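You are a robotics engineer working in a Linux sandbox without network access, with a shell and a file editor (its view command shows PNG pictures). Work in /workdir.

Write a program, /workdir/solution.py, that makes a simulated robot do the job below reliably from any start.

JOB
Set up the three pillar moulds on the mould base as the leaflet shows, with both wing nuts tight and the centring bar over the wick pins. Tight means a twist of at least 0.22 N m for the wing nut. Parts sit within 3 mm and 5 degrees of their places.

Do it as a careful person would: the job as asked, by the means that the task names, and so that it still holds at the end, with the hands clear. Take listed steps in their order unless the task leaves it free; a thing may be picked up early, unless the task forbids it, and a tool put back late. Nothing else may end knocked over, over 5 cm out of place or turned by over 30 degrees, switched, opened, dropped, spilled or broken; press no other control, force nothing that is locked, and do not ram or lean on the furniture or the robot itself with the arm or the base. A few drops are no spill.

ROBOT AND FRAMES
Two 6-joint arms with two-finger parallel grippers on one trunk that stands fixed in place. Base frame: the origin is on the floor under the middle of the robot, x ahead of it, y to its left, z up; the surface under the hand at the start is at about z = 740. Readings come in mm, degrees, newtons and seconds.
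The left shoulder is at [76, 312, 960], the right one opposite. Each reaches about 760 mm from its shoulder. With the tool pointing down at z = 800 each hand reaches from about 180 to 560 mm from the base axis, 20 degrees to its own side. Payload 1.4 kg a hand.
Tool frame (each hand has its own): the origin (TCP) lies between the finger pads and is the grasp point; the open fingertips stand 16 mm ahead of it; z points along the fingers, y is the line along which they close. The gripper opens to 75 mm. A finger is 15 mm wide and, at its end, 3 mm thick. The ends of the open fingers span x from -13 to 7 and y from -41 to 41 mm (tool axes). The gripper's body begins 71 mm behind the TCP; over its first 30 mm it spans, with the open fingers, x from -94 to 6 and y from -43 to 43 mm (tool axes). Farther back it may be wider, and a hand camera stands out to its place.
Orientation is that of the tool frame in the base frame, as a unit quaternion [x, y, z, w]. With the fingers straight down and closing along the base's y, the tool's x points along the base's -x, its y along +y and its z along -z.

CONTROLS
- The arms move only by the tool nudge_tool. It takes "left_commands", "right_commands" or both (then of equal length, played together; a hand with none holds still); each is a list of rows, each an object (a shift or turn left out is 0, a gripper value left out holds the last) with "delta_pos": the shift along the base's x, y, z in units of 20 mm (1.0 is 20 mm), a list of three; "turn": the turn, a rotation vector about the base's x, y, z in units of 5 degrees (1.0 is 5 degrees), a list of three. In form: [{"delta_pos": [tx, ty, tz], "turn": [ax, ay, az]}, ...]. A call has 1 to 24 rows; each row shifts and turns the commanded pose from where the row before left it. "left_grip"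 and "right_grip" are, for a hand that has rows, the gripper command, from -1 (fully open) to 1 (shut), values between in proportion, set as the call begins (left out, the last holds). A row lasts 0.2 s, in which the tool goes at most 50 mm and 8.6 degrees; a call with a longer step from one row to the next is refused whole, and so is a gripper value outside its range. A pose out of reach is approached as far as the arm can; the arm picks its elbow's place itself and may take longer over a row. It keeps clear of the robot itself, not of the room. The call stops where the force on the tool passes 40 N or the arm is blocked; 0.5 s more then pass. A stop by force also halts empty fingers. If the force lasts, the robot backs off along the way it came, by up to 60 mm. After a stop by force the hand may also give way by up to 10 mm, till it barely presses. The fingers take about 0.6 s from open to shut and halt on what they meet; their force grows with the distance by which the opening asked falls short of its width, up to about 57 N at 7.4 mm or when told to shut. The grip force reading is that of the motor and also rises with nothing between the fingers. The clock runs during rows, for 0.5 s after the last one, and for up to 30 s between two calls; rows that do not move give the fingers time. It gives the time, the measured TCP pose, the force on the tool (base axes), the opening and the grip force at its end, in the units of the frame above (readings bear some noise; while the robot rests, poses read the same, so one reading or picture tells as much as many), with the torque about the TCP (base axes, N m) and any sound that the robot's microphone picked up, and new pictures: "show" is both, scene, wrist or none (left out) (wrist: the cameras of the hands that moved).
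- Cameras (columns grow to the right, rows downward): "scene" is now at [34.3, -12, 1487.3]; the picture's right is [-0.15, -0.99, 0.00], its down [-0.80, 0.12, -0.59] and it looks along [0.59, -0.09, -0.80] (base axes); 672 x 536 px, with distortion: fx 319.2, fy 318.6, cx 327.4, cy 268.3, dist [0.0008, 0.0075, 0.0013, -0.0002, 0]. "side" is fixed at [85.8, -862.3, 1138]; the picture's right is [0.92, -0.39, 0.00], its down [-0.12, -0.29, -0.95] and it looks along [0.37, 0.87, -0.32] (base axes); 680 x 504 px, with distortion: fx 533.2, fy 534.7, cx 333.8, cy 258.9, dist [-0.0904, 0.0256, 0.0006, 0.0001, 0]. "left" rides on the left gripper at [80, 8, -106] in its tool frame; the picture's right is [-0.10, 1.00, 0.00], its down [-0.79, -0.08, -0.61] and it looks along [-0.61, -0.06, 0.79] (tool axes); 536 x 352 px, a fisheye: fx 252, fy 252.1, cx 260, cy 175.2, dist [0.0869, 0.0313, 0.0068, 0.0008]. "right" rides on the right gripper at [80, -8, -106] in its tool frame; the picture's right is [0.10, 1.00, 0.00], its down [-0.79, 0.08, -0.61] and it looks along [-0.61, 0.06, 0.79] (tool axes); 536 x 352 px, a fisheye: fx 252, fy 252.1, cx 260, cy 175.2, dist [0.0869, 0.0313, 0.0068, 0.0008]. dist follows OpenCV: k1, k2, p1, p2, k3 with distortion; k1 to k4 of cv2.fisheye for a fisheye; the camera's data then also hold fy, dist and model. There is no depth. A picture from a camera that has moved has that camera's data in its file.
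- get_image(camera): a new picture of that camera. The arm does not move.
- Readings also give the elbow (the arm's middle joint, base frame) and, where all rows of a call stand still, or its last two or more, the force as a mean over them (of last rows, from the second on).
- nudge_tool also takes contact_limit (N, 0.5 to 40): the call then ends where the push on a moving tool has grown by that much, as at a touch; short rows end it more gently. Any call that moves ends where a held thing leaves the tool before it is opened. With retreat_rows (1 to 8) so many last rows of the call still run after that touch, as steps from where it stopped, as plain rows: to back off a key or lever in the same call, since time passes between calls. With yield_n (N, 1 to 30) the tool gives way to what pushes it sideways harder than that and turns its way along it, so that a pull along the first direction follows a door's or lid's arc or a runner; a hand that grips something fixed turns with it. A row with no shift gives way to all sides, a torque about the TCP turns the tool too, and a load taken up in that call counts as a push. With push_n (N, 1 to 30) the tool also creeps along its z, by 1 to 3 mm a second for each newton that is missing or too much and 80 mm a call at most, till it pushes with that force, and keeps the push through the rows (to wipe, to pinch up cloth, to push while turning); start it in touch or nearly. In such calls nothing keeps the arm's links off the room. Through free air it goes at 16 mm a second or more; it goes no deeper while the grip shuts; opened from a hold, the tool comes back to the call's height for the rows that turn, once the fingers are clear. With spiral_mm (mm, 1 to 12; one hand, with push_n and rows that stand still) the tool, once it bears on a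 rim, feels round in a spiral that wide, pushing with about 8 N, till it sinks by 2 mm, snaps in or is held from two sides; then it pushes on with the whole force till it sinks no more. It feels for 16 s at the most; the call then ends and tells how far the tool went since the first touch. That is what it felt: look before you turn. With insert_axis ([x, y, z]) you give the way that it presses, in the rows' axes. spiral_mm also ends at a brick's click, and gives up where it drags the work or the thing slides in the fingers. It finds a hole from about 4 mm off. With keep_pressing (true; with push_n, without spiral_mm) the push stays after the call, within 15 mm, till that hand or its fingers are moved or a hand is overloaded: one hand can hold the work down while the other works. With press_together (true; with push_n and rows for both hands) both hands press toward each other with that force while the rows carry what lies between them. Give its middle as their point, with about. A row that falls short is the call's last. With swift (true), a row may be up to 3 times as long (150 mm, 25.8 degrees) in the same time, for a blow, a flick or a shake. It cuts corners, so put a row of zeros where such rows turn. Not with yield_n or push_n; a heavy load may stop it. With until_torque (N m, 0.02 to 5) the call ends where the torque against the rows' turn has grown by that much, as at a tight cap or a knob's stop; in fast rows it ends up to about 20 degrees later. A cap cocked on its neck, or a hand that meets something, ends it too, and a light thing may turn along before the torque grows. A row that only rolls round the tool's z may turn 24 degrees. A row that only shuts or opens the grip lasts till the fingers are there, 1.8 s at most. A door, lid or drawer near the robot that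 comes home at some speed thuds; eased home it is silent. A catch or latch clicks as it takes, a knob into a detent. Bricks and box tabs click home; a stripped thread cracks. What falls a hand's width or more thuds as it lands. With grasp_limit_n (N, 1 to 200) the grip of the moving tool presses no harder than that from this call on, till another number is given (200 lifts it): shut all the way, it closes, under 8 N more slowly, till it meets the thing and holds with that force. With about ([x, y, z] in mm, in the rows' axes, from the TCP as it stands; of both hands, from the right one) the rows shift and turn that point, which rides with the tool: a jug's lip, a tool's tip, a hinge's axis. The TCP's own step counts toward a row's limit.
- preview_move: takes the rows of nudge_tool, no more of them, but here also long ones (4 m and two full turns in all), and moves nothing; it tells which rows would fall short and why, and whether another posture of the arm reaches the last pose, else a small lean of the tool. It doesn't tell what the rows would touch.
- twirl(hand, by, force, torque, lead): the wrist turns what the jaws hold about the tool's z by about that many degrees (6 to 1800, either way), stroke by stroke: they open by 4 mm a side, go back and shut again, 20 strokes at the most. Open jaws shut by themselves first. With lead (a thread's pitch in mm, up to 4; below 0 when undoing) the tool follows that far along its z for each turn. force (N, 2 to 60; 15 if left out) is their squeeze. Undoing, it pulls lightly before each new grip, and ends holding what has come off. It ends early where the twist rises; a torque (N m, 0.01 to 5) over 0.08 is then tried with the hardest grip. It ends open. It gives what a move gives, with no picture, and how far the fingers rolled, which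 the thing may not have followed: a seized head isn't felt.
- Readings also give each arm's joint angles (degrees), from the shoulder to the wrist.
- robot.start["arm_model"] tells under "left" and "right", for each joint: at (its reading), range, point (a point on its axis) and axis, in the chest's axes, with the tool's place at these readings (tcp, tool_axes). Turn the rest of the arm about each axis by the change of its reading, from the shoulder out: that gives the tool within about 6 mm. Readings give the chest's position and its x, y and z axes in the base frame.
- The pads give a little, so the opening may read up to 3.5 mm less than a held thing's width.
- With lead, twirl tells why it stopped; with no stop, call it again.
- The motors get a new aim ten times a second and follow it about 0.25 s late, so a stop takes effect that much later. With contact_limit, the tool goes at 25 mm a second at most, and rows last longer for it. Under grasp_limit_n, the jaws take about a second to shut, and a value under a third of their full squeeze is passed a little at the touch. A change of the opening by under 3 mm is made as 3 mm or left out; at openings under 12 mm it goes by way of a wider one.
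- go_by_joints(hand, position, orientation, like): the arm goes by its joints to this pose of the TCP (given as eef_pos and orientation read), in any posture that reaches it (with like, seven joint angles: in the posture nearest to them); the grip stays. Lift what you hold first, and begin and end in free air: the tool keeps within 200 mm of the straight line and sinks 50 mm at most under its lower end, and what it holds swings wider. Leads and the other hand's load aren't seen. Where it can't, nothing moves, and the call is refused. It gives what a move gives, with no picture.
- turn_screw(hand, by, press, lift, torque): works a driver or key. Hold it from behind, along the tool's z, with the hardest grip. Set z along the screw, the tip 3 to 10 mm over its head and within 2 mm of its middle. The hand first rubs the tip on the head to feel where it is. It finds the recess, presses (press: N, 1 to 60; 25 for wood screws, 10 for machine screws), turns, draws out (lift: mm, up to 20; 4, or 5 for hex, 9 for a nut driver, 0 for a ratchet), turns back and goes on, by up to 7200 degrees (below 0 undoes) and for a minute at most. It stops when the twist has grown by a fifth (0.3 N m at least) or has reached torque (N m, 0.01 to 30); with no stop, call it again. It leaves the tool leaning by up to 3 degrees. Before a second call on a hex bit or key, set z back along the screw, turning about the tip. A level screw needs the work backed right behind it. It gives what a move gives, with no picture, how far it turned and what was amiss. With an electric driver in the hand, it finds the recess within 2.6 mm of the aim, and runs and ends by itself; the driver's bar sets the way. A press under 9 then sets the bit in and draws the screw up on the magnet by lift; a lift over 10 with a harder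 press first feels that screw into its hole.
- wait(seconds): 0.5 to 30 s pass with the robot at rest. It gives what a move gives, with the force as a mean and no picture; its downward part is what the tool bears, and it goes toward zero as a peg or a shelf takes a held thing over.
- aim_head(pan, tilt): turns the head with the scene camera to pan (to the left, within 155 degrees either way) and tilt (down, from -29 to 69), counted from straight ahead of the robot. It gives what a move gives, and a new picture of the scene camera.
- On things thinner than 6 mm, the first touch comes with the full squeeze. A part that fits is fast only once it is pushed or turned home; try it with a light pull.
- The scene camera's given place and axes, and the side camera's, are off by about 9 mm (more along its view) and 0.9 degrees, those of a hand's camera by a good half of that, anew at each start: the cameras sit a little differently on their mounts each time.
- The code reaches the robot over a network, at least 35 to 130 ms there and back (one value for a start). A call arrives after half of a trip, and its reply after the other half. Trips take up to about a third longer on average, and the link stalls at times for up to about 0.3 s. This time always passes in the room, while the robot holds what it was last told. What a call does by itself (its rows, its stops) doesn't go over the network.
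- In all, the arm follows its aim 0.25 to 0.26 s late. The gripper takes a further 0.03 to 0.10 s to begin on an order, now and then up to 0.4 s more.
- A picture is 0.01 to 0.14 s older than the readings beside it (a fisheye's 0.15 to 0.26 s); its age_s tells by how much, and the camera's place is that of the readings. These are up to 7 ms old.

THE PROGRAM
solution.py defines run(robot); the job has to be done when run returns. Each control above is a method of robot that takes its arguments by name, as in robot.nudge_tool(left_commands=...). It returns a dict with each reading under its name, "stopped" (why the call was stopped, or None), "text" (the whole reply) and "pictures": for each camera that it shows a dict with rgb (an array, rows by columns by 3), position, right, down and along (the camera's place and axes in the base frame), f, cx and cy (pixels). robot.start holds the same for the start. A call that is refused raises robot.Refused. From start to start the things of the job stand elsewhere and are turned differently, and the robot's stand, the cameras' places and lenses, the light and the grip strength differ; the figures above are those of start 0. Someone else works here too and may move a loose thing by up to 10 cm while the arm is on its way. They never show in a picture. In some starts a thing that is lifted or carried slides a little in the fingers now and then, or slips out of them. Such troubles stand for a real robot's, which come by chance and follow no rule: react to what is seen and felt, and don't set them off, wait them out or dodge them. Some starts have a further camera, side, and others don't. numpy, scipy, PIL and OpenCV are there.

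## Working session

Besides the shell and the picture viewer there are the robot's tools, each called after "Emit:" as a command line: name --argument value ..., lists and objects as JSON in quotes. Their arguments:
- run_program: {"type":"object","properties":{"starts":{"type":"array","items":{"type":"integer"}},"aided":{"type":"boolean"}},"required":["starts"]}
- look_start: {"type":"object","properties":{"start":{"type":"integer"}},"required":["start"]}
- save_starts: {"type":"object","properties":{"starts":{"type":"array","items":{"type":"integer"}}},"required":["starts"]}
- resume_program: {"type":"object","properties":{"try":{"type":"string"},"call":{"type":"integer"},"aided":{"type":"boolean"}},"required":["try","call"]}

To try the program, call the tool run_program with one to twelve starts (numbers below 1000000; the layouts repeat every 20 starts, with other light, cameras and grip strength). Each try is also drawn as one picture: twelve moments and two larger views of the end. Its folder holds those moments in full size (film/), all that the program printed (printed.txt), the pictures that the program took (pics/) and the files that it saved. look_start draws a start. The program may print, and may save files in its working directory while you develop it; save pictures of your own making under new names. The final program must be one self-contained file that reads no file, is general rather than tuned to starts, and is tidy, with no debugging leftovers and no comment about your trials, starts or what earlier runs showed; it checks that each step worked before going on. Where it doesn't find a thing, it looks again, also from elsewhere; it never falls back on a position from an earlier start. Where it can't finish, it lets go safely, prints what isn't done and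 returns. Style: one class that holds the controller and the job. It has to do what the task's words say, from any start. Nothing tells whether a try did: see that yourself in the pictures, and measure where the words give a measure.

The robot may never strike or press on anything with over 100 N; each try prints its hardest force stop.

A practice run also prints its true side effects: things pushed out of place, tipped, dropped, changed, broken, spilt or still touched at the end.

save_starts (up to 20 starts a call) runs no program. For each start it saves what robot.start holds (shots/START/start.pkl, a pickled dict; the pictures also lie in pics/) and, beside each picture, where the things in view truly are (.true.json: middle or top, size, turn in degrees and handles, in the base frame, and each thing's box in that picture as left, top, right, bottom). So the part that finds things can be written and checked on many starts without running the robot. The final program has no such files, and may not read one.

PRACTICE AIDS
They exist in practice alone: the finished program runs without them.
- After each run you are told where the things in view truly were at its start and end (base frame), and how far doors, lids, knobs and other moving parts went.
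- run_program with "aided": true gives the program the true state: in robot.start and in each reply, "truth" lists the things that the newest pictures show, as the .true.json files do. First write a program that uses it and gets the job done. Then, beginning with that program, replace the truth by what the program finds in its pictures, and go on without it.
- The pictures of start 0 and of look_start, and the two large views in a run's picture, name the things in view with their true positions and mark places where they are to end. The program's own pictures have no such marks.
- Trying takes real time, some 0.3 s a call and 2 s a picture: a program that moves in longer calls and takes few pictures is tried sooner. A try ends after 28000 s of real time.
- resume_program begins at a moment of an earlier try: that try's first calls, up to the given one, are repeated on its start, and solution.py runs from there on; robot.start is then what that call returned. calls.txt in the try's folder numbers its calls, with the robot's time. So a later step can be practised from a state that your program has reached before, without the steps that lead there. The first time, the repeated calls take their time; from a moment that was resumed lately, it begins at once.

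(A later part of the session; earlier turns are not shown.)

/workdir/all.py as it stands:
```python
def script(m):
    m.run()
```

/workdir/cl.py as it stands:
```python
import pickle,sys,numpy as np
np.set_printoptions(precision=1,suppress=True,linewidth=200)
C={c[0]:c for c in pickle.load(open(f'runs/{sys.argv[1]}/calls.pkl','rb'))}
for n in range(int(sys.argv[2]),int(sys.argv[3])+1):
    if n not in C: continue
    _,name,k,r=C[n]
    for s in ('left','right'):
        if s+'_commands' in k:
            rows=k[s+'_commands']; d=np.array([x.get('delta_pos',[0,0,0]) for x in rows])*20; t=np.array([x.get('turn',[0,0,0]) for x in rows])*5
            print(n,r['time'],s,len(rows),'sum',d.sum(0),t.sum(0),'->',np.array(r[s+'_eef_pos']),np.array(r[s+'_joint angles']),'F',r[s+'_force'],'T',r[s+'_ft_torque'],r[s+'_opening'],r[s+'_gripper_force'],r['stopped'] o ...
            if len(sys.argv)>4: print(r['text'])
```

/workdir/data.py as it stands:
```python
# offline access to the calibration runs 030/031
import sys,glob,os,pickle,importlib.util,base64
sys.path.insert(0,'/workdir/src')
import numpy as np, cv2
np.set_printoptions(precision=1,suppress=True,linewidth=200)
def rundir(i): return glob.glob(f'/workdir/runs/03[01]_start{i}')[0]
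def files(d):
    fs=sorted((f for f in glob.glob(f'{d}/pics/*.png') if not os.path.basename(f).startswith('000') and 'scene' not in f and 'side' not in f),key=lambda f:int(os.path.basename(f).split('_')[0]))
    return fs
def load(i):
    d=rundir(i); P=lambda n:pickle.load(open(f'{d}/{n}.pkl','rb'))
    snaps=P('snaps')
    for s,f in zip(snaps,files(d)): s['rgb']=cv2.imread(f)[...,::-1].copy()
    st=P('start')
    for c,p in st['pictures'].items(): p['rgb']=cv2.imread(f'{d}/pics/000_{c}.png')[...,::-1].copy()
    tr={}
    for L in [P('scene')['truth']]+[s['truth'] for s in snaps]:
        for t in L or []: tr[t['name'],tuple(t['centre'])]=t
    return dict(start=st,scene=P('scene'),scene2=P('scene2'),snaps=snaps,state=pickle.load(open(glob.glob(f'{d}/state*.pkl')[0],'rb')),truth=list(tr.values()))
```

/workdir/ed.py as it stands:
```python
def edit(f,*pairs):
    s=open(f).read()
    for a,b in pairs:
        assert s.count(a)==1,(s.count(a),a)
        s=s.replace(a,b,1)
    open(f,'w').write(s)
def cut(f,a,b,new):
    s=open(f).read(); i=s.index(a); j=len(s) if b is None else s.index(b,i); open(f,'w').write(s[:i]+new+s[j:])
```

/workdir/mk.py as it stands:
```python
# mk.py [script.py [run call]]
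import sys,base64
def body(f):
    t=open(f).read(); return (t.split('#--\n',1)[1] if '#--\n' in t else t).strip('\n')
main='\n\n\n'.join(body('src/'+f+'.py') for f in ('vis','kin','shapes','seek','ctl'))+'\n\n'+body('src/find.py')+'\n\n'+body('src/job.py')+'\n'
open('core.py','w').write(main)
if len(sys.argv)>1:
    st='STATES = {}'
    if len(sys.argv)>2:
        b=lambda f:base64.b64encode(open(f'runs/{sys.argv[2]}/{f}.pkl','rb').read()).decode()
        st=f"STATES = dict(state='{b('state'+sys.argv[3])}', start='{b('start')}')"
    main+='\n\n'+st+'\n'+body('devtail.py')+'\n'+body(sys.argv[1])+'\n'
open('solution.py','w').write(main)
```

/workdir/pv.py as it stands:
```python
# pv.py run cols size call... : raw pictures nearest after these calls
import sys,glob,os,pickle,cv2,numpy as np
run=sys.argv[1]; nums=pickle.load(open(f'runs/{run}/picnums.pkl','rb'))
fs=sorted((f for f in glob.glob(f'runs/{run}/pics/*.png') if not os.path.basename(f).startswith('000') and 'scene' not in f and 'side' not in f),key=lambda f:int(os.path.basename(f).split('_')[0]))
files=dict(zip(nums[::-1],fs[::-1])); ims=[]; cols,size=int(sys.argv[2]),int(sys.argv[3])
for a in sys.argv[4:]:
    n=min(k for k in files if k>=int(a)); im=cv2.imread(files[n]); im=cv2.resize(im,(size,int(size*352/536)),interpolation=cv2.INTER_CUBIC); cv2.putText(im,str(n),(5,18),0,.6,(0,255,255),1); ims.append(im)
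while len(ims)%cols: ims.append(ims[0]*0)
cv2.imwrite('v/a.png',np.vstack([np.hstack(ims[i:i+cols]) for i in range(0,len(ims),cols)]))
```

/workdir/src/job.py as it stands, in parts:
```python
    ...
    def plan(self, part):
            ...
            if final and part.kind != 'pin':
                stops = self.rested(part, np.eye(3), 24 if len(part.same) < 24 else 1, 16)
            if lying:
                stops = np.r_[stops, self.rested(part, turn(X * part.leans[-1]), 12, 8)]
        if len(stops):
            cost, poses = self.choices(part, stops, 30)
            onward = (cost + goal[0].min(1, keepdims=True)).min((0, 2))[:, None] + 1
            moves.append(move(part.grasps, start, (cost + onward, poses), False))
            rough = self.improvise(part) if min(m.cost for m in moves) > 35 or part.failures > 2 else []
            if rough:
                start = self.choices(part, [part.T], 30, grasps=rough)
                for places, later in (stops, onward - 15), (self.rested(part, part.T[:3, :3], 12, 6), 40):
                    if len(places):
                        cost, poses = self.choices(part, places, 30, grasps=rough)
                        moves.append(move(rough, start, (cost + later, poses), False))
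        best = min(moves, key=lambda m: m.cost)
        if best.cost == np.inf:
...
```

```bash
cd /workdir; sed -i "s#cv2.imread(f'{d}/pics/000_{c}.png')#cv2.imread(f'/workdir/shots/{i}/pics/000_{c}.png')#" data.py; (python dry.py 2 11 15 > o1.txt 2>&1 &) ; python dry.py 4 8 13; sleep 15; cat o1.txt
```

```text
The moulds are set up.
4 21 554 908 0  sel:l3.4 sem:r2.9 ses:l3.5 pil:l9.5 pim:l8.2 pis:l8.2 tul:r3.4 tum:l3.5 tus:l11.3* tus:r2.2 plc:r4.7 nuw:r12.0* nuw:r7.6* nuw:r1.3 nuw:r7.9* nuw:r4.2 bac:r7.4
The moulds are set up.
8 19 536 872 0  sel:l3.8 sem:r2.8 ses:l4.8 pil:l8.9 pim:l9.9 pis:r8.4 tul:r4.2 tum:r3.2 tus:l6.3 plc:r4.6 nuw:r14.1* nuw:r10.7* nuw:r1.8 nuw:r11.0* nuw:r1.7 bac:r5.2
The moulds are set up.
13 27 566 890 0  sel:l3.8 sem:l3.7 ses:l3.3 pil:l5.9 pim:l5.9 pis:l7.4 tul:l2.5 tum:l2.8 tus:l12.6* tus:l2.8 plc:r4.8 nuw:r18.2* nuw:r9.1* nuw:r1.5 nuw:r12.3* nuw:r7.3* nuw:r2.3 bac:r4.1
The moulds are set up.
2 17 512 817 0  sel:l2.6 sem:l2.6 ses:l6.3 pil:l7.9 pim:l10.8 pis:l8.4 tul:l2.2 tum:l2.5 tus:l3.2 plc:r4.8 nuw:r7.1* nuw:r3.9 nuw:r7.5* nuw:r1.8 bac:r4.1
The moulds are set up.
11 27 597 974 0  sel:l2.8 sem:r2.6 ses:l25.9 pil:l7.0 pim:l8.2 pis:l11.1 tul:l2.1 tum:l11.1* tum:r2.8 tus:l12.3* tus:r2.4 plc:r4.5 nuw:r14.2* nuw:r10.3* nuw:r3.1 nuw:r15.1* nuw:r10.0* nuw:r1.4 bac:r4.1
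The moulds are set up.
15 25 553 903 0  sel:l5.2 sem:r2.6 ses:l25.5 pil:l11.4 pim:l9.2 pis:l7.5 tul:r2.4 tum:l3.1 tus:l23.2* tus:l9.4 plc:r5.7 nuw:r12.4* nuw:r1.7 nuw:r21.1* nuw:r16.5* nuw:r3.5 bac:r4.8
```

```bash
cd /workdir; cat > e7.py <<'E'
from ed import *
edit('src/job.py',("if min(m.cost for m in moves) > 35 or","if min(m.cost for m in moves) > (20 if part.kind == 'seal' else 35) or"))
E
python e7.py; python mk.py all.py; python dry.py 11; grep -h 'calls .* real' runs/044*/printed.txt
```

```text
The moulds are set up.
11 32 615 1009 0  sel:l2.8 sem:r2.6 ses:l12.3R ses:l4.0 pil:l7.0 pim:l8.2 pis:l11.1 tul:l2.1 tum:l11.1* tum:r2.8 tus:l12.3* tus:r2.4 plc:r4.5 nuw:r14.2* nuw:r10.3* nuw:r3.1 nuw:r15.1* nuw:r10.0* nuw:r1.4 bac:r4.1
calls 1294 real 3541 cpu 112
calls 2948 real 8155 cpu 188
calls 1583 real 4162 cpu 151
calls 1508 real 4267 cpu 137
calls 1531 real 4733 cpu 121
calls 447 real 1102 cpu 157
```

Emit:
run_program --starts '[1,2,4,6,8,13,14,16,17,18]' --aided true

```text
start 1: the program ran to its end; ended at 2003 s after 1198 calls; force stops 0; side effects: none; picture: runs/045_start1/film.png
truly, at the start (base frame, mm): mould base middle [382.0, -100.0, 798.0], turned 148.0 degrees; small seal middle [303.0, 169.0, 753.0], turned 103.0 degrees; wick pin middle [530.0, 248.0, 814.0], turned -87.0 degrees; small mould tube middle [485.0, 94.0, 789.0], turned -42.0 degrees; medium seal middle [338.0, 63.0, 755.0], turned 87.0 degrees; wick pin middle [534.0, 178.0, 814.0], turned -87.0 degrees; medium mould tube middle [381.0, 174.0, 789.0], turned 97.0 degrees; large seal middle [311.0, 246.0, 755.0], turned 29.0 degrees; wick pin middle [537.0, 109.0, 814.0], turned -87.0 degrees; large mould tube middle [474.0, 181.0, 789.0], turned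 33.0 degrees; clamp plate middle [410.0, -421.0, 761.0], turned 0.0 degrees; centring bar middle [390.0, -549.0, 746.0], turned -169.0 degrees; wing nut middle [311.0, -320.0, 755.0], turned 90.0 degrees; wing nut middle [401.0, -361.0, 755.0], turned -157.0 degrees; black bag middle [140.0, 766.0, 949.0], its own corners [[8.0, 570.0, 948.0], [271.0, 570.0, 951.0], [271.0, 970.0, 948.0], [8.0, 970.0, 948.0]], 100% lying open; clamp board middle [410.0, -395.0, 749.0], turned -90.0 degrees
truly, at the end (base frame, mm): mould base middle [382.0, -100.0, 798.0], turned 148.0 degrees; small seal middle [433.0, -132.0, 766.0], turned -130.0 degrees; wick pin middle [331.0, -68.0, 808.0], turned -121.0 degrees; small mould tube middle [433.0, -131.0, 803.0], turned -13.0 degrees; medium seal middle [382.0, -100.0, 765.0], turned 16.0 degrees; wick pin middle [382.0, -100.0, 808.0], turned -87.0 degrees; medium mould tube middle [382.0, -100.0, 803.0], turned 35.0 degrees; large seal middle [330.0, -69.0, 765.0], turned 24.0 degrees; wick pin middle [434.0, -131.0, 808.0], turned -87.0 degrees; large mould tube middle [330.0, -68.0, 803.0], turned 6.0 degrees; clamp plate middle [382.0, -100.0, 846.0], turned 148.0 degrees; centring bar middle [383.0, -100.0, 855.0], turned 149.0 degrees; wing nut middle [472.0, -156.0, 859.0], turned 101.0 degrees; wing nut middle [291.0, -44.0, 859.0], turned 124.0 degrees; clamp board middle [410.0, -395.0, 749.0], turned -90.0 degrees; seal board middle [442.0, 174.0, 755.0], turned -87.0 degrees
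The moulds are set up.
calls 1198 real 3688 cpu 109

start 2: the program ran to its end; ended at 1842 s after 1124 calls; force stops 3, the hardest at 40 N; side effects: none; picture: runs/045_start2/film.png
truly, at the start (base frame, mm): mould base middle [405.0, -63.0, 798.0], turned 175.0 degrees; small seal middle [604.0, 41.0, 753.0], turned 16.0 degrees; wick pin middle [579.0, 220.0, 814.0], turned -97.0 degrees; small mould tube middle [410.0, 168.0, 789.0], turned 95.0 degrees; medium seal middle [486.0, 59.0, 755.0], turned 59.0 degrees; wick pin middle [571.0, 151.0, 814.0], turned -97.0 degrees; medium mould tube middle [526.0, 252.0, 789.0], turned -80.0 degrees; large seal middle [417.0, 268.0, 755.0], turned 134.0 degrees; wick pin middle [562.0, 82.0, 814.0], turned -97.0 degrees; large mould tube middle [528.0, 168.0, 789.0], turned -113.0 degrees; clamp plate middle [463.0, -415.0, 761.0], turned 1.0 degrees; centring bar middle [463.0, -561.0, 751.0], turned 87.0 degrees; wing nut middle [405.0, -272.0, 749.0], turned 4.0 degrees; wing nut middle [538.0, -348.0, 755.0], turned -99.0 degrees; black bag middle [190.0, 766.0, 949.0], its own corners [[58.0, 570.0, 948.0], [321.0, 570.0, 951.0], [321.0, 970.0, 948.0], [58.0, 970.0, 948.0]], 100% lying open; candle pack middle [-90.0, 660.0, 989.0], turned 1.0 degrees
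truly, at the end (base frame, mm): mould base middle [414.0, -64.0, 798.0], turned 180.0 degrees; small seal middle [474.0, -65.0, 765.0], turned 68.0 degrees; wick pin middle [354.0, -65.0, 808.0], turned -120.0 degrees; small mould tube middle [474.0, -65.0, 803.0], turned 81.0 degrees; medium seal middle [414.0, -64.0, 765.0], turned 62.0 degrees; wick pin middle [414.0, -66.0, 808.0], turned -153.0 degrees; medium mould tube middle [414.0, -64.0, 803.0], turned -102.0 degrees; large seal middle [354.0, -64.0, 765.0], turned 103.0 degrees; wick pin middle [474.0, -65.0, 808.0], turned -97.0 degrees; large mould tube middle [354.0, -64.0, 803.0], turned -99.0 degrees; clamp plate middle [414.0, -65.0, 846.0], turned 180.0 degrees; centring bar middle [463.0, -561.0, 751.0], turned 87.0 degrees; wing nut middle [308.0, -64.0, 865.0], turned 161.0 degrees; wing nut middle [520.0, -65.0, 863.0], turned 95.0 degrees; clamp board middle [462.0, -389.0, 749.0], turned -89.0 degrees; seal board middle [480.0, 163.0, 755.0], turned -97.0 degrees
small seal: it is not where it was
small seal: things are not where they were
wing nut: stopped in row 6 (right hand): the force on the tool passed its limit at 40 N (the readings are from after the stop); the commanded pose is now the measured one
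wing nut: stopped in row 6 (right hand): the force on the tool passed its limit at 40 N (the readings are from after the stop); the commanded pose is now the measured one
wing nut: it slipped out of the fingers
Cannot go on: the wing nut is nowhere to be seen
Not done: wing nut not in place, centring bar not in place, wing nut not tight, wing nut not tight
calls 1124 real 2744 cpu 150

start 4: the program ran to its end; ended at 2311 s after 1387 calls; force stops 0; side effects: none; picture: runs/045_start4/film.png
truly, at the start (base frame, mm): mould base middle [435.0, -111.0, 798.0], turned 39.0 degrees; small seal middle [289.0, 154.0, 755.0], turned -63.0 degrees; wick pin middle [503.0, 228.0, 814.0], turned -88.0 degrees; small mould tube middle [324.0, -6.0, 757.0], turned 0.0 degrees; medium seal middle [274.0, 54.0, 752.0], turned 109.0 degrees; wick pin middle [506.0, 158.0, 814.0], turned -88.0 degrees; medium mould tube middle [453.0, 256.0, 789.0], turned -176.0 degrees; large seal middle [351.0, 247.0, 755.0], turned 37.0 degrees; wick pin middle [508.0, 89.0, 814.0], turned -88.0 degrees; large mould tube middle [405.0, 136.0, 789.0], turned -8.0 degrees; clamp plate middle [410.0, -421.0, 761.0], turned 0.0 degrees; centring bar middle [357.0, -512.0, 753.0], turned 20.0 degrees; wing nut middle [402.0, -328.0, 755.0], turned 60.0 degrees; wing nut middle [313.0, -278.0, 749.0], turned 75.0 degrees; black bag middle [140.0, 766.0, 949.0], its own corners [[8.0, 570.0, 948.0], [271.0, 570.0, 951.0], [271.0, 970.0, 948.0], [8.0, 970.0, 948.0]], 100% lying open; clamp board middle [410.0, -395.0, 749.0], turned -90.0 degrees
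truly, at the end (base frame, mm): mould base middle [435.0, -111.0, 798.0], turned 39.0 degrees; small seal middle [388.0, -148.0, 765.0], turned 11.0 degrees; wick pin middle [482.0, -73.0, 808.0], turned -127.0 degrees; small mould tube middle [388.0, -147.0, 803.0], turned -48.0 degrees; medium seal middle [435.0, -111.0, 765.0], turned 35.0 degrees; wick pin middle [435.0, -111.0, 808.0], turned -112.0 degrees; medium mould tube middle [435.0, -111.0, 803.0], turned 175.0 degrees; large seal middle [481.0, -73.0, 765.0], turned -61.0 degrees; wick pin middle [388.0, -148.0, 808.0], turned -147.0 degrees; large mould tube middle [481.0, -73.0, 803.0], turned -43.0 degrees; clamp plate middle [436.0, -110.0, 846.0], turned 39.0 degrees; centring bar middle [435.0, -111.0, 855.0], turned 39.0 degrees; wing nut middle [353.0, -177.0, 859.0], turned 106.0 degrees; wing nut middle [517.0, -44.0, 859.0], turned 60.0 degrees; clamp board middle [410.0, -395.0, 749.0], turned -90.0 degrees; seal board middle [415.0, 155.0, 755.0], turned -88.0 degrees
The moulds are set up.
calls 1387 real 4191 cpu 129

start 6: the program ran to its end; ended at 1238 s after 727 calls; force stops 0; side effects: pm tube1 on the floor; picture: runs/045_start6/film.png
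truly, at the start (base frame, mm): mould base middle [517.0, -85.0, 798.0], turned 100.0 degrees; small seal middle [383.0, 153.0, 752.0], turned -20.0 degrees; wick pin middle [599.0, 289.0, 814.0], turned -82.0 degrees; small mould tube middle [532.0, 152.0, 789.0], turned 14.0 degrees; medium seal middle [456.0, 126.0, 755.0], turned -82.0 degrees; wick pin middle [609.0, 220.0, 814.0], turned -82.0 degrees; medium mould tube middle [514.0, 302.0, 789.0], turned 91.0 degrees; large seal middle [388.0, 251.0, 755.0], turned -114.0 degrees; wick pin middle [617.0, 151.0, 814.0], turned -82.0 degrees; large mould tube middle [560.0, 218.0, 789.0], turned -63.0 degrees; clamp plate middle [494.0, -367.0, 761.0], turned 1.0 degrees; centring bar middle [480.0, -490.0, 751.0], turned 34.0 degrees; wing nut middle [377.0, -303.0, 755.0], turned -64.0 degrees; wing nut middle [367.0, -249.0, 754.0], turned -165.0 degrees; black bag middle [240.0, 815.0, 949.0], its own corners [[108.0, 620.0, 948.0], [372.0, 620.0, 951.0], [372.0, 1020.0, 948.0], [108.0, 1020.0, 948.0]], 100% lying open; candle pack middle [-40.0, 710.0, 989.0], turned 1.0 degrees
truly, at the end (base frame, mm): mould base middle [517.0, -85.0, 798.0], turned 100.0 degrees; small seal middle [527.0, -144.0, 766.0], turned -165.0 degrees; wick pin middle [505.0, -26.0, 808.0], turned -153.0 degrees; small mould tube middle [532.0, 152.0, 789.0], turned 14.0 degrees; medium seal middle [506.0, -75.0, 784.0], turned -131.0 degrees; wick pin middle [473.0, -37.0, 768.0], turned -147.0 degrees; medium mould tube middle [-1353.0, -825.0, 21.0], turned 73.0 degrees; large seal middle [507.0, -25.0, 765.0], turned -77.0 degrees; wick pin middle [526.0, -142.0, 808.0], turned -86.0 degrees; large mould tube middle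 [507.0, -25.0, 803.0], turned -89.0 degrees; clamp plate middle [494.0, -367.0, 761.0], turned 1.0 degrees; centring bar middle [480.0, -490.0, 751.0], turned 34.0 degrees; wing nut middle [377.0, -303.0, 755.0], turned -64.0 degrees; wing nut middle [367.0, -249.0, 754.0], turned -165.0 degrees; seal board middle [517.0, 208.0, 755.0], turned -83.0 degrees
medium tube: it does not sit in its place
medium tube: things are not where they were
Cannot go on: the medium tube is nowhere to be seen
Not done: medium tube not in place, small tube not in place, clamp plate not in place, wing nut not in place, wing nut not in place, centring bar not in place, wing nut not tight, wing nut not tight
calls 727 real 1816 cpu 159

start 8: the program ran to its end; ended at 1986 s after 1187 calls; force stops 0; side effects: none; picture: runs/045_start8/film.png
truly, at the start (base frame, mm): mould base middle [353.0, -206.0, 798.0], turned 178.0 degrees; small seal middle [502.0, 138.0, 752.0], turned -116.0 degrees; wick pin middle [452.0, 185.0, 814.0], turned -89.0 degrees; small mould tube middle [393.0, 194.0, 789.0], turned -105.0 degrees; medium seal middle [230.0, 33.0, 754.0], turned 50.0 degrees; wick pin middle [453.0, 115.0, 814.0], turned -89.0 degrees; medium mould tube middle [307.0, 48.0, 789.0], turned -37.0 degrees; large seal middle [300.0, 201.0, 755.0], turned 165.0 degrees; wick pin middle [454.0, 46.0, 814.0], turned -89.0 degrees; large mould tube middle [363.0, 126.0, 789.0], turned -4.0 degrees; clamp plate middle [360.0, -471.0, 761.0], turned 0.0 degrees; centring bar middle [271.0, -585.0, 746.0], turned -167.0 degrees; wing nut middle [396.0, -360.0, 755.0], turned -115.0 degrees; wing nut middle [296.0, -332.0, 750.0], turned 16.0 degrees;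 clamp board middle [360.0, -445.0, 749.0], turned -90.0 degrees; black bag middle [90.0, 715.0, 949.0], its own corners [[-42.0, 520.0, 948.0], [222.0, 520.0, 951.0], [222.0, 920.0, 948.0], [-42.0, 920.0, 948.0]], 100% lying open
truly, at the end (base frame, mm): mould base middle [353.0, -207.0, 798.0], turned 178.0 degrees; small seal middle [413.0, -208.0, 765.0], turned -93.0 degrees; wick pin middle [293.0, -205.0, 808.0], turned -148.0 degrees; small mould tube middle [413.0, -208.0, 803.0], turned 163.0 degrees; medium seal middle [353.0, -206.0, 765.0], turned 35.0 degrees; wick pin middle [353.0, -206.0, 808.0], turned -130.0 degrees; medium mould tube middle [352.0, -206.0, 803.0], turned -65.0 degrees; large seal middle [293.0, -205.0, 765.0], turned -163.0 degrees; wick pin middle [413.0, -209.0, 808.0], turned -83.0 degrees; large mould tube middle [293.0, -204.0, 803.0], turned -136.0 degrees; clamp plate middle [353.0, -207.0, 846.0], turned 178.0 degrees; centring bar middle [354.0, -207.0, 855.0], turned 178.0 degrees; wing nut middle [247.0, -204.0, 859.0], turned -78.0 degrees; wing nut middle [458.0, -210.0, 859.0], turned -87.0 degrees; clamp board middle [360.0, -445.0, 749.0], turned -90.0 degrees; seal board middle [361.0, 114.0, 755.0], turned -89.0 degrees
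The moulds are set up.
calls 1187 real 3638 cpu 116

start 13: the program ran to its end; ended at 821 s after 411 calls; force stops 0; side effects: none; picture: runs/045_start13/film.png
truly, at the start (base frame, mm): mould base middle [326.0, -75.0, 798.0], turned 59.0 degrees; small seal middle [311.0, 320.0, 755.0], turned -93.0 degrees; wick pin middle [450.0, 307.0, 814.0], turned -87.0 degrees; small mould tube middle [551.0, 276.0, 757.0], turned 93.0 degrees; medium seal middle [244.0, 215.0, 755.0], turned -126.0 degrees; wick pin middle [454.0, 238.0, 814.0], turned -87.0 degrees; medium mould tube middle [399.0, 291.0, 789.0], turned -170.0 degrees; large seal middle [238.0, 299.0, 755.0], turned 114.0 degrees; wick pin middle [457.0, 168.0, 814.0], turned -87.0 degrees; large mould tube middle [359.0, 156.0, 789.0], turned 180.0 degrees; clamp plate middle [360.0, -371.0, 761.0], turned 0.0 degrees; centring bar middle [309.0, -486.0, 751.0], turned 28.0 degrees; wing nut middle [259.0, -278.0, 755.0], turned -28.0 degrees; wing nut middle [429.0, -224.0, 748.0], turned -167.0 degrees; black bag middle [90.0, 816.0, 949.0], its own corners [[-42.0, 620.0, 948.0], [221.0, 620.0, 951.0], [221.0, 1020.0, 948.0], [-42.0, 1020.0, 948.0]], 100% lying open; clamp board middle [360.0, -345.0, 749.0], turned -90.0 degrees
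truly, at the end (base frame, mm): mould base middle [326.0, -75.0, 798.0], turned 59.0 degrees; small seal middle [311.0, 320.0, 755.0], turned -93.0 degrees; wick pin middle [450.0, 307.0, 814.0], turned -87.0 degrees; small mould tube middle [551.0, 276.0, 757.0], turned 93.0 degrees; medium seal middle [244.0, 215.0, 755.0], turned -126.0 degrees; wick pin middle [454.0, 238.0, 814.0], turned -87.0 degrees; medium mould tube middle [399.0, 291.0, 789.0], turned -170.0 degrees; large seal middle [444.0, -292.0, 755.0], turned 34.0 degrees; wick pin middle [457.0, 168.0, 814.0], turned -87.0 degrees; large mould tube middle [359.0, 156.0, 789.0], turned 180.0 degrees; clamp plate middle [360.0, -371.0, 761.0], turned 0.0 degrees; centring bar middle [309.0, -486.0, 751.0], turned 28.0 degrees; wing nut middle [259.0, -278.0, 755.0], turned -28.0 degrees; wing nut middle [429.0, -224.0, 748.0], turned -167.0 degrees; seal board middle [362.0, 234.0, 755.0], turned -87.0 degrees; clamp board middle [360.0, -345.0, 749.0], turned -90.0 degrees
large seal: the pose is out of reach
large seal: the pose is out of reach
large seal: the pose is out of reach
large seal: the pose is out of reach
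large seal: the pose is out of reach
large seal: the pose is out of reach
large seal: the pose is out of reach
Cannot go on: the large seal could not be set up
Not done: large seal not in place, medium seal not in place, small seal not in place, large wick pin not in place, medium wick pin not in place, small wick pin not in place, large tube not in place, medium tube not in place, small tube not in place, clamp plate not in place, wing nut not in place, wing nut not in place, centring bar not in place, wing nut not tight, wing nut not tight
calls 411 real 1005 cpu 192

start 14: the program ran to its end; ended at 1976 s after 1159 calls; force stops 0; side effects: none; picture: runs/045_start14/film.png
truly, at the start (base frame, mm): mould base middle [395.0, -113.0, 798.0], turned -30.0 degrees; small seal middle [289.0, 155.0, 755.0], turned 45.0 degrees; wick pin middle [501.0, 224.0, 814.0], turned -90.0 degrees; small mould tube middle [464.0, 62.0, 789.0], turned -163.0 degrees; medium seal middle [276.0, 79.0, 754.0], turned -66.0 degrees; wick pin middle [501.0, 154.0, 814.0], turned -90.0 degrees; medium mould tube middle [601.0, 177.0, 761.0], turned 94.0 degrees; large seal middle [334.0, 258.0, 755.0], turned 98.0 degrees; wick pin middle [501.0, 85.0, 814.0], turned -90.0 degrees; large mould tube middle [408.0, 157.0, 789.0], turned 44.0 degrees; clamp plate middle [410.0, -421.0, 761.0], turned 0.0 degrees; centring bar middle [364.0, -527.0, 752.0], turned -143.0 degrees; wing nut middle [493.0, -313.0, 755.0], turned -87.0 degrees; wing nut middle [356.0, -306.0, 755.0], turned -152.0 degrees; black bag middle [140.0, 766.0, 949.0], its own corners [[8.0, 570.0, 948.0], [271.0, 570.0, 951.0], [271.0, 970.0, 948.0], [8.0, 970.0, 948.0]], 100%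 lying open; clamp board middle [410.0, -395.0, 749.0], turned -90.0 degrees
truly, at the end (base frame, mm): mould base middle [395.0, -113.0, 798.0], turned -30.0 degrees; small seal middle [343.0, -83.0, 766.0], turned 49.0 degrees; wick pin middle [343.0, -83.0, 808.0], turned -174.0 degrees; small mould tube middle [343.0, -82.0, 803.0], turned 157.0 degrees; medium seal middle [395.0, -113.0, 765.0], turned 6.0 degrees; wick pin middle [395.0, -113.0, 808.0], turned -153.0 degrees; medium mould tube middle [395.0, -113.0, 803.0], turned -130.0 degrees; large seal middle [447.0, -143.0, 765.0], turned -23.0 degrees; wick pin middle [447.0, -143.0, 808.0], turned -68.0 degrees; large mould tube middle [446.0, -143.0, 803.0], turned -48.0 degrees; clamp plate middle [395.0, -114.0, 846.0], turned -30.0 degrees; centring bar middle [395.0, -113.0, 855.0], turned 150.0 degrees; wing nut middle [487.0, -167.0, 859.0], turned 117.0 degrees; wing nut middle [303.0, -60.0, 859.0], turned 126.0 degrees; seal board middle [410.0, 155.0, 755.0], turned -90.0 degrees; clamp board middle [410.0, -395.0, 749.0], turned -90.0 degrees
The moulds are set up.
calls 1159 real 3499 cpu 107

start 16: the program ran to its end; ended at 2129 s after 1241 calls; force stops 0; side effects: none; picture: runs/045_start16/film.png
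truly, at the start (base frame, mm): mould base middle [351.0, -32.0, 798.0], turned 103.0 degrees; small seal middle [276.0, 212.0, 754.0], turned 89.0 degrees; wick pin middle [501.0, 324.0, 814.0], turned -90.0 degrees; small mould tube middle [458.0, 410.0, 757.0], turned -177.0 degrees; medium seal middle [276.0, 147.0, 754.0], turned -78.0 degrees; wick pin middle [501.0, 254.0, 814.0], turned -90.0 degrees; medium mould tube middle [407.0, 193.0, 789.0], turned -15.0 degrees; large seal middle [305.0, 370.0, 754.0], turned 118.0 degrees; wick pin middle [501.0, 185.0, 814.0], turned -90.0 degrees; large mould tube middle [605.0, 313.0, 765.0], turned 85.0 degrees; clamp plate middle [410.0, -321.0, 761.0], turned 0.0 degrees; centring bar middle [346.0, -445.0, 746.0], turned 25.0 degrees; wing nut middle [491.0, -243.0, 755.0], turned 65.0 degrees; wing nut middle [483.0, -175.0, 750.0], turned -131.0 degrees; seal board middle [410.0, 255.0, 755.0], turned -90.0 degrees; clamp board middle [410.0, -295.0, 749.0], turned -90.0 degrees
truly, at the end (base frame, mm): mould base middle [351.0, -32.0, 798.0], turned 103.0 degrees; small seal middle [364.0, -91.0, 766.0], turned 175.0 degrees; wick pin middle [338.0, 26.0, 808.0], turned -123.0 degrees; small mould tube middle [364.0, -91.0, 803.0], turned 58.0 degrees; medium seal middle [351.0, -32.0, 766.0], turned -6.0 degrees; wick pin middle [352.0, -32.0, 808.0], turned -118.0 degrees; medium mould tube middle [351.0, -32.0, 803.0], turned -33.0 degrees; large seal middle [337.0, 27.0, 765.0], turned 38.0 degrees; wick pin middle [364.0, -91.0, 808.0], turned -87.0 degrees; large mould tube middle [337.0, 27.0, 803.0], turned 173.0 degrees; clamp plate middle [351.0, -33.0, 846.0], turned 103.0 degrees; centring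 bar middle [346.0, -447.0, 746.0], turned 22.0 degrees; wing nut middle [375.0, -136.0, 865.0], turned 144.0 degrees; wing nut middle [469.0, -225.0, 755.0], turned -31.0 degrees; seal board middle [410.0, 255.0, 755.0], turned -90.0 degrees; clamp board middle [410.0, -302.0, 749.0], turned -91.0 degrees
wing nut: the fingers did not close on it
wing nut: it has turned in the fingers
wing nut: it is not where it was
wing nut: it slipped out of the fingers
Cannot go on: the wing nut could not be set up
Not done: wing nut not in place, centring bar not in place, wing nut not tight, wing nut not tight
calls 1241 real 2936 cpu 243

start 17: the program ran to its end; ended at 2142 s after 1268 calls; force stops 0; side effects: none; picture: runs/045_start17/film.png
truly, at the start (base frame, mm): mould base middle [481.0, -36.0, 798.0], turned 20.0 degrees; small seal middle [387.0, 225.0, 755.0], turned -68.0 degrees; wick pin middle [551.0, 316.0, 814.0], turned -88.0 degrees; small mould tube middle [503.0, 196.0, 789.0], turned -27.0 degrees; medium seal middle [605.0, 178.0, 753.0], turned 86.0 degrees; wick pin middle [553.0, 247.0, 814.0], turned -88.0 degrees; medium mould tube middle [465.0, 272.0, 789.0], turned -100.0 degrees; large seal middle [387.0, 314.0, 755.0], turned -88.0 degrees; wick pin middle [555.0, 177.0, 814.0], turned -88.0 degrees; large mould tube middle [351.0, 84.0, 765.0], turned -9.0 degrees; clamp plate middle [460.0, -321.0, 761.0], turned 0.0 degrees; centring bar middle [415.0, -473.0, 746.0], turned -131.0 degrees; wing nut middle [407.0, -190.0, 755.0], turned -51.0 degrees; wing nut middle [353.0, -214.0, 755.0], turned 85.0 degrees; clamp board middle [460.0, -295.0, 749.0], turned -90.0 degrees; black bag middle [190.0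, 865.0, 949.0], its own corners [[58.0, 670.0, 948.0], [322.0, 670.0, 951.0], [322.0, 1070.0, 948.0], [58.0, 1070.0, 948.0]], 100% lying open
truly, at the end (base frame, mm): mould base middle [466.0, -6.0, 798.0], turned 38.0 degrees; small seal middle [419.0, -44.0, 766.0], turned -13.0 degrees; wick pin middle [513.0, 30.0, 808.0], turned -97.0 degrees; small mould tube middle [419.0, -43.0, 803.0], turned -15.0 degrees; medium seal middle [466.0, -6.0, 765.0], turned 5.0 degrees; wick pin middle [466.0, -6.0, 808.0], turned -93.0 degrees; medium mould tube middle [466.0, -6.0, 803.0], turned -27.0 degrees; large seal middle [514.0, 31.0, 765.0], turned -57.0 degrees; wick pin middle [421.0, -41.0, 808.0], turned -91.0 degrees; large mould tube middle [513.0, 31.0, 803.0], turned -82.0 degrees; clamp plate middle [466.0, -7.0, 846.0], turned 38.0 degrees; centring bar middle [415.0, -473.0, 746.0], turned -131.0 degrees; wing nut middle [550.0, 59.0, 863.0], turned 54.0 degrees; wing nut middle [383.0, -72.0, 859.0], turned 136.0 degrees; seal board middle [462.0, 244.0, 755.0], turned -88.0 degrees; clamp board middle [460.0, -295.0, 749.0], turned -90.0 degrees
wing nut: it slipped out of the fingers
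wing nut: stopped in row 17 (left hand): the held thing left the tool; the commanded pose is now the measured one
wing nut: things are not where they were
Cannot go on: the wing nut is nowhere to be seen
Not done: wing nut not in place, centring bar not in place, wing nut not tight
calls 1268 real 3400 cpu 151

start 18: the program ran to its end; ended at 2376 s after 1421 calls; force stops 0; side effects: none; picture: runs/045_start18/film.png
truly, at the start (base frame, mm): mould base middle [412.0, -57.0, 798.0], turned 168.0 degrees; small seal middle [319.0, 255.0, 755.0], turned -171.0 degrees; wick pin middle [509.0, 343.0, 814.0], turned -82.0 degrees; small mould tube middle [449.0, 191.0, 789.0], turned -82.0 degrees; medium seal middle [273.0, 322.0, 752.0], turned 177.0 degrees; wick pin middle [518.0, 273.0, 814.0], turned -82.0 degrees; medium mould tube middle [419.0, 428.0, 761.0], turned -172.0 degrees; large seal middle [424.0, 287.0, 755.0], turned 74.0 degrees; wick pin middle [527.0, 205.0, 814.0], turned -82.0 degrees; large mould tube middle [353.0, 157.0, 789.0], turned -121.0 degrees; clamp plate middle [410.0, -321.0, 761.0], turned 0.0 degrees; centring bar middle [382.0, -444.0, 752.0], turned -126.0 degrees; wing nut middle [522.0, -253.0, 755.0], turned -179.0 degrees; wing nut middle [442.0, -174.0, 748.0], turned -80.0 degrees; clamp board middle [410.0, -295.0, 749.0], turned -90.0 degrees; black bag middle [140.0, 866.0, 949.0], its own corners [[8.0, 670.0, 948.0], [271.0, 670.0, 951.0], [271.0, 1070.0, 948.0], [8.0, 1070.0, 948.0]], 100% lying open
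truly, at the end (base frame, mm): mould base middle [412.0, -57.0, 798.0], turned 168.0 degrees; small seal middle [471.0, -70.0, 765.0], turned 43.0 degrees; wick pin middle [354.0, -46.0, 808.0], turned -101.0 degrees; small mould tube middle [471.0, -69.0, 803.0], turned -65.0 degrees; medium seal middle [413.0, -56.0, 765.0], turned -110.0 degrees; wick pin middle [412.0, -57.0, 808.0], turned -115.0 degrees; medium mould tube middle [413.0, -56.0, 803.0], turned -124.0 degrees; large seal middle [354.0, -45.0, 765.0], turned 19.0 degrees; wick pin middle [471.0, -70.0, 808.0], turned -111.0 degrees; large mould tube middle [353.0, -45.0, 803.0], turned -150.0 degrees; clamp plate middle [413.0, -57.0, 846.0], turned 168.0 degrees; centring bar middle [412.0, -58.0, 855.0], turned 168.0 degrees; wing nut middle [516.0, -78.0, 859.0], turned 70.0 degrees; wing nut middle [308.0, -36.0, 859.0], turned 124.0 degrees; seal board middle [428.0, 261.0, 755.0], turned -83.0 degrees; clamp board middle [411.0, -297.0, 749.0], turned -90.0 degrees
centring bar: it is not where it was
centring bar: it is not where it was
The moulds are set up.
calls 1421 real 4174 cpu 119
```

```bash
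cd /workdir; ls -d runs/045*; for s in 2 6 13 16 17 18; do ls runs/045_start$s/pics | wc -l; done; python mk.py; grep -c . solution.py
```

```text
runs/045_start1
runs/045_start13
runs/045_start14
runs/045_start16
runs/045_start17
runs/045_start18
runs/045_start2
runs/045_start4
runs/045_start6
runs/045_start8
440
326
172
428
446
394
1561
```

```bash
cd /workdir; n=$(grep -n 'MARK clamp plate' runs/045_start2/log.txt | cut -d: -f1); sed -n "$n,\$p" runs/045_start2/log.txt | grep '^>>\|^==\|stopped' | cut -c1-200 | head -70
```

```text
== MARK clamp plate call 674 t 1078.8
>> INSPECT wing nut ([529.0, -349.0, 755.0], -98, 116) ([538.0, -348.0, 755.0], -99.0, 116)
>> PLAN wing nut right cost 7.1 final False grasp 27 [ 538.2 -350.1  758.9] [ 456.3 -310.5  752.7] tilts 47 38 31
>> HOLD [ 0.3  0.  -1.  -0.1 -0.5  0.1] ([455.0, -317.0, 787.0], 0, 31) ([463.0, -318.0, 787.0], 0.0, 31)
>> hover [ 0.3 -0.2  5.1 -0.1  0.3  0. ] [-2.2, -0.2, 0.3]
>> INSPECT wing nut ([457.0, -311.0, 759.0], 0, 0) ([464.0, -311.0, 759.0], 0.0, 0)
>> PLAN wing nut right cost 3.4 final True grasp 2 [ 456.5 -310.9  748.9] [503.9 -70.4 856.7] tilts 15 15 0
>> hover [-0.3  0.5 16.   0.1 -0.1  0.3] [-0.8, -1.2, 0.5]
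>> HOLD [ 0.   0.   0.2 -0.2  0.3  0.2] ([504.0, -71.0, 880.0], -25, 0) ([509.0, -74.0, 882.0], 155.0, 0)
>> hover [ 2.2  1.7  9.1  0.3 -0.6 -0. ] [-2.8, -2.0, -1.1]
>> HOLD [ 0.2  0.1  0.2 -0.2  0.4  0.2] ([506.0, -68.0, 876.0], -25, 1) ([512.0, -71.0, 878.0], 156.0, 1)
>> hover [-0.8 -0.3  3.6 -0.1  0.2  0.1] [-1.8, -0.6, -1.0]
>> lower [ 0.5 -0.2 -2.3  0.2 -0.4 -0.1] [-2.7, -1.1, 0.2]
>> THREAD True [  0.4  -0.2  -1.8  -0.1  -0.1 -59.9] [-0.5, 1.1, 0.3]
>> SEAT wing nut True ([504.0, -70.0, 867.0], -84, 0) ([510.0, -72.0, 865.0], 96.0, 0)
== MARK wing nut call 750 t 1190.3
>> INSPECT wing nut ([397.0, -271.0, 749.0], 3, 75) ([405.0, -272.0, 749.0], 4.0, 80)
>> PLAN wing nut right cost 7.1 final False grasp 27 [ 396.8 -261.3  745.9] [ 387.3 -310.5  752.7] tilts 6 38 31
>> HOLD [ 1.   0.1 -1.4 -0.2 -2.4  0.1] ([389.0, -314.0, 788.0], 0, 34) ([397.0, -315.0, 788.0], 0.0, 36)
>> hover [-0.1  0.2  5.8 -0.  -0.1  0. ] [-1.3, -1.0, 1.5]
>> INSPECT wing nut ([383.0, -308.0, 759.0], 5, 0) ([391.0, -308.0, 759.0], 6.0, 0)
>> PLAN wing nut right cost 1.5 final True grasp 1 [ 383.2 -307.5  748.9] [292.7 -51.8 856.7] tilts 0 0 0
>> hover [-0.9 -0.4 15.4 -0.1  0.   0.1] [-0.7, -0.2, -0.8]
>> HOLD [ 1.5 -0.2  0.1  0.1  0.9 -0.1] ([294.0, -56.0, 880.0], 35, 1) ([300.0, -57.0, 881.0], -144.0, 0)
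>> hover [ 0.4  1.5  6.6  0.3 -0.  -0. ] [0.9, 1.7, 0.3]
>> HOLD [ 1.3 -0.2  0.2  0.1  0.6 -0.1] ([293.0, -50.0, 873.0], 34, 0) ([299.0, -52.0, 874.0], -144.0, 1)
>> hover [ 0.3  0.6  4.9 -0.   0.  -0. ] [-1.2, -1.3, 0.4]
>> lower [ 0.1  0.  -2.9  0.1 -0.2  0.1] [-0.1, 0.3, 6.0]
>> THREAD True [ -0.2  -1.6  -2.1  -0.8  -0.4 -59.3] [-0.5, -1.8, -3.6]
>> SEAT wing nut True ([293.0, -52.0, 867.0], -24, 1) ([299.0, -54.0, 865.0], 157.0, 0)
== MARK wing nut call 825 t 1301.1
838 1323.2 nudge r n11  [523.6 -48.6 889.9] F[6.5 3.7 1.3] o24.2 stopped in row 6 (right hand): the force on the tool passed its limit at 40 N (the readings are from after the stop); the commanded pos
>> SETBACK wing nut stopped in row 6 (right hand): the force on the tool passed its limit at 40 N (the readings are from after the stop); the commanded pose is now the measured one call 840
>> INSPECT wing nut ([505.0, -70.0, 863.0], 161, 3) ([510.0, -71.0, 865.0], -17.0, 0)
>> STROKE False ([504.0, -70.0, 863.0], -144, 0) ([510.0, -71.0, 865.0], -17.0, 0)
>> STROKE False ([504.0, -70.0, 863.0], -67, 0) ([510.0, -71.0, 865.0], -146.0, 0)
887 1412.0 nudge r n16 {'until_torque': 0.25} [510.8 -58.4 881.6] F[8.8 4.1 2.3] o13.0 stopped in row 16 (right hand): the arm was blocked; the commanded pose is now the measured one | stops so far: 2
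890 1416.0 nudge r n4  [511.3 -59.5 881.5] F[4.4 2.5 2.9] o13.0 stopped in row 4 (right hand): the arm was blocked; the commanded pose is now the measured one | stops so far: 3, the hardest at 40 N | 
892 1418.4 nudge r n4  [512.6 -59.5 881.8] F[5.5 3.1 4.4] o13.0 stopped in row 4 (right hand): the force on the tool passed its limit at 40 N (the readings are from after the stop); the commanded pose
895 1422.4 nudge r n4  [512.4 -59.5 881.7] F[3.7 2.  2.5] o13.0 stopped in row 4 (right hand): the arm was blocked; the commanded pose is now the measured one | stops so far: 5, the hardest at 40 N | 
897 1425.4 nudge r n4  [512.4 -59.6 881.7] F[4.7 2.6 2.8] o13.0 stopped in row 4 (right hand): the arm was blocked; the commanded pose is now the measured one | stops so far: 6, the hardest at 40 N | 
899 1428.3 nudge r n4  [512.2 -59.2 881.8] F[4.5 3.1 2.3] o13.0 stopped in row 4 (right hand): the arm was blocked; the commanded pose is now the measured one | stops so far: 7, the hardest at 40 N | 
>> STROKE False ([504.0, -70.0, 862.0], -65, 0) ([510.0, -71.0, 864.0], 91.0, 0)
919 1467.9 nudge r n11  [519.4 -51.9 876.9] F[-1.5 -1.3 -0.7] o24.5 stopped in row 6 (right hand): the force on the tool passed its limit at 40 N (the readings are from after the stop); the commanded 
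>> SETBACK wing nut stopped in row 6 (right hand): the force on the tool passed its limit at 40 N (the readings are from after the stop); the commanded pose is now the measured one call 921
>> INSPECT wing nut ([507.0, -69.0, 859.0], -77, 0) ([520.0, -65.0, 863.0], 104.0, 0)
>> PLAN wing nut right cost -6.5 final False grasp rough39/16 [506.7 -69.4 849.1] [ 525.3 -221.1  739.9] tilts 27 27 0
939 1512.1 nudge r n11  [ 539.3 -123.4  939.8] F[3.9 1.1 1. ] o0.0 stopped in row 3 (right hand): the held thing left the tool; the commanded pose is now the measured one | stops so far: 8, the hardes
>> SETBACK wing nut it slipped out of the fingers call 941
>> SURVEY False ['wing nut']
>>   found wing nut None ([308.0, -64.0, 865.0], 161.0, 0)
>>   found centring bar ([453.0, -560.0, 750.0], 87, 4) ([463.0, -561.0, 751.0], 87.0, 4)
>> SURVEY True ['wing nut']
>> MOVED base [ 9.6 -2.4  0.   0.   0.   4.4] [([414.0, -64.0, 798.0], 180.0)]
>>   found wing nut None ([308.0, -64.0, 865.0], 161.0, 0)
>>   found centring bar ([454.0, -562.0, 750.0], 87, 6) ([463.0, -561.0, 751.0], 87.0, 4)
>> SURVEY True ['wing nut']
>>   found wing nut None ([308.0, -64.0, 865.0], 161.0, 0)
>>   found centring bar ([453.0, -562.0, 750.0], 87, 6) ([463.0, -561.0, 751.0], 87.0, 4)
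>> SURVEY True ['wing nut']
>>   found wing nut None ([308.0, -64.0, 865.0], 161.0, 0)
>>   found centring bar ([453.0, -562.0, 750.0], 87, 5) ([463.0, -561.0, 751.0], 87.0, 4)
```

```bash
cd /workdir; python cl.py 045_start2 826 842 | cut -c1-250; python cl.py 045_start2 884 890 | cut -c1-250; python cl.py 045_start2 912 920 | cut -c1-250; python pv.py 045_start2 3 536 826 841 853 872 905 921
```

```text
826 1303.5 right 9 sum [217.4 -35.1  -3.1] [14.3 -5.7 29.2] -> [513.5 -73.1 904.6] [ 25.9  52.8   0.   44.3  73.   74.2 -68.6] F [-3.5, -1.0, 0.0] T [-0.01, -0.03, -0.05] 49.0 0.0 
829 1306.3 right 4 sum [ 1.1 -2.9 -6.7] [-0.4  0.9  5.3] -> [512.2 -75.  898.1] [ 25.6  54.3   0.   42.7  75.5  73.3 -74.3] F [-3.3, -1.0, -1.5] T [0.02, 0.0, 0.03] 49.0 0.0 
830 1307.7 right 4 sum [  2.3   4.3 -11.6] [-0.1 -0.6 -0.3] -> [514.8 -72.6 885.9] [ 25.8  55.4   0.   43.6  73.6  73.6 -73.9] F [1.1, 0.0, -0.2] T [-0.01, 0.0, -0.04] 49.0 0.1 
831 1309.1 right 4 sum [-1.5  4.9 -5.5] [ 0.6 -0.5  0.2] -> [514.1 -69.7 876.3] [ 26.1  55.1   0.   46.3  70.9  73.4 -73.7] F [2.5, 1.0, -0.1] T [-0.01, -0.01, 0.0] 49.0 0.0 
832 1310.3 right 3 sum [-0.6  1.2  4. ] [-0.1 -0.4  0.1] -> [512.8 -68.4 879.3] [ 26.4  54.2   0.   47.3  70.4  73.6 -73.7] F [0.0, 0.6, 0.1] T [0.02, -0.01, -0.02] 49.0 0.0 
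833 1311.5 right 3 sum [ 0.6 -0.2 -1.4] [ 0.2  0.4 -0.2] -> [513.7 -67.1 883.5] [ 26.4  54.2   0.   46.5  70.8  73.3 -73.6] F [0.4, -0.6, -1.1] T [0.0, 0.02, 0.02] 49.0 0.1 
834 1312.6 right 1 sum [0 0 0] [0 0 0] -> [512.2 -67.4 882. ] [ 26.4  54.3   0.   46.6  71.   73.3 -73.2] F [2.4, 0.0, 1.7] T [0.0, 0.04, -0.03] 12.7 51.9 
835 1318.0 right 24 sum [-4.3  5.7  0.5] [   5.6    6.7 -119.3] -> [505.5 -61.5 881.9] [27.7 51.1  0.  52.7 62.5 99.4 45.7] F [-2.7, -1.6, 0.0] T [0.11, 0.02, 0.05] 12.4 51.8 
836 1320.6 right 10 sum [ 0.8  1.7 -1.1] [  1.6   2.3 -40.2] -> [508.6 -58.1 881.8] [ 27.9  58.3   0.   38.9  78.8 103.4  86.8] F [-0.6, -1.1, 1.2] T [0.1, 0.05, 0.08] 12.4 52.0 
837 1321.6 right 1 sum [0 0 0] [0 0 0] -> [508.9 -58.6 881.7] [ 27.8  58.4   0.   38.8  78.9 103.4  86.8] F [-2.0, -1.2, -1.4] T [0.05, -0.01, 0.04] 24.5 0.1 
838 1323.2 right 11 sum [-5.3  6.8 19.6] [-0.3  0.7  0.2] -> [523.6 -48.6 889.9] [ 28.2  59.9   0.   34.4  77.5 104.   83.4] F [6.5, 3.7, 1.3] T [-0.06, -0.01, -0.05] 24.2 0.0 stopped in row 6 (right hand): the force on the tool passed its limit at 4
841 1328.7 right 13 sum [-31.4 -11.1  59.8] [-2.8 -2.3 59.4] -> [487.  -63.5 946.3] [28.6 46.1  0.  47.3 70.2 95.3 25.1] F [3.5, 1.9, 0.5] T [-0.05, 0.02, 0.0] 27.3 0.0 
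884 1401.4 right 3 sum [1.7 0.8 3.9] [ 0.3 -0.1  0.1] -> [513.  -66.9 881. ] [ 26.3  55.    0.   45.4  74.   72.5 -86.6] F [-2.1, -1.3, -1.1] T [0.0, -0.03, -0.02] 23.6 0.1 
885 1402.3 right 1 sum [0 0 0] [0 0 0] -> [513.3 -66.9 881. ] [ 26.3  55.    0.   45.5  73.8  72.4 -86.6] F [-1.0, -0.4, 1.2] T [-0.06, 0.04, 0.02] 13.3 51.8 
886 1407.7 right 24 sum [-4.8  5.4  2. ] [   5.6    7.6 -119.3] -> [506.8 -62.7 881. ] [27.5 50.3  0.  54.6 59.3 96.8 33.2] F [-9.3, -5.2, -2.2] T [0.12, -0.01, 0.06] 13.3 51.3 
887 1412.0 right 16 sum [ 1.9  2.  -1.6] [  2.6   4.1 -60.4] -> [510.8 -58.4 881.6] [ 27.6  59.1   0.   37.4  79.6 103.1  87.4] F [8.8, 4.1, 2.3] T [-0.06, 0.03, 0.06] 13.0 51.8 stopped in row 16 (right hand): the arm was blocked; the commanded pose 
890 1416.0 right 4 sum [-0.3 -0.2 -1.9] [ 0.2  0.6 -4.3] -> [511.3 -59.5 881.5] [ 27.5  59.1   0.   37.5  79.9 103.1  89.4] F [4.4, 2.5, 2.9] T [0.0, 0.01, 0.06] 13.0 52.0 stopped in row 4 (right hand): the arm was blocked; the commanded pose is now 
912 1452.8 right 3 sum [0.5 0.5 3.7] [ 0.4 -0.6  0.1] -> [511.7 -66.6 874. ] [ 26.3  55.4   0.   46.3  73.8  72.3 -89.2] F [0.2, 0.9, 0.8] T [-0.05, 0.05, -0.01] 23.9 0.0 
913 1454.0 right 3 sum [ 0.9 -1.7 -0.7] [-0.5  0.1 -0.2] -> [513.6 -67.2 878.2] [ 26.3  55.5   0.   45.1  74.5  72.6 -89.2] F [-2.7, -1.7, -0.9] T [0.02, -0.01, -0.01] 23.9 0.1 
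914 1454.9 right 1 sum [0 0 0] [0 0 0] -> [514.1 -67.1 878.3] [ 26.3  55.2   0.   45.8  73.9  72.5 -89.2] F [-2.5, -0.8, -0.2] T [-0.05, -0.04, -0.03] 13.6 52.3 
915 1460.3 right 24 sum [-6.4  5.8  0.8] [   5.8    7.9 -119.3] -> [505.8 -62.  878.6] [27.6 49.4  0.  56.9 57.1 96.2 31. ] F [-1.5, -1.1, 0.4] T [-0.02, -0.04, 0.06] 13.6 51.6 
916 1464.3 right 17 sum [ 2.9  2.6 -1.5] [  2.6   4.1 -60.4] -> [510.6 -58.4 878. ] [ 27.5  59.3   0.   37.9  79.9 102.9  91.6] F [-3.4, -2.4, 0.9] T [0.05, -0.11, 0.01] 13.6 52.2 
918 1466.3 right 1 sum [0 0 0] [0 0 0] -> [509.4 -59.2 875.1] [ 27.5  59.5   0.   38.1  80.  102.9  91.9] F [1.5, 1.1, -0.8] T [-0.04, 0.01, 0.01] 24.5 0.0 
919 1467.9 right 11 sum [-2.4  7.4 22. ] [ 0.1 -0.1  0.2] -> [519.4 -51.9 876.9] [ 27.7  60.8   0.   35.3  78.4 102.8  87.3] F [-1.5, -1.3, -0.7] T [-0.03, -0.02, 0.05] 24.5 0.1 stopped in row 6 (right hand): the force on the tool passed its limit at
```

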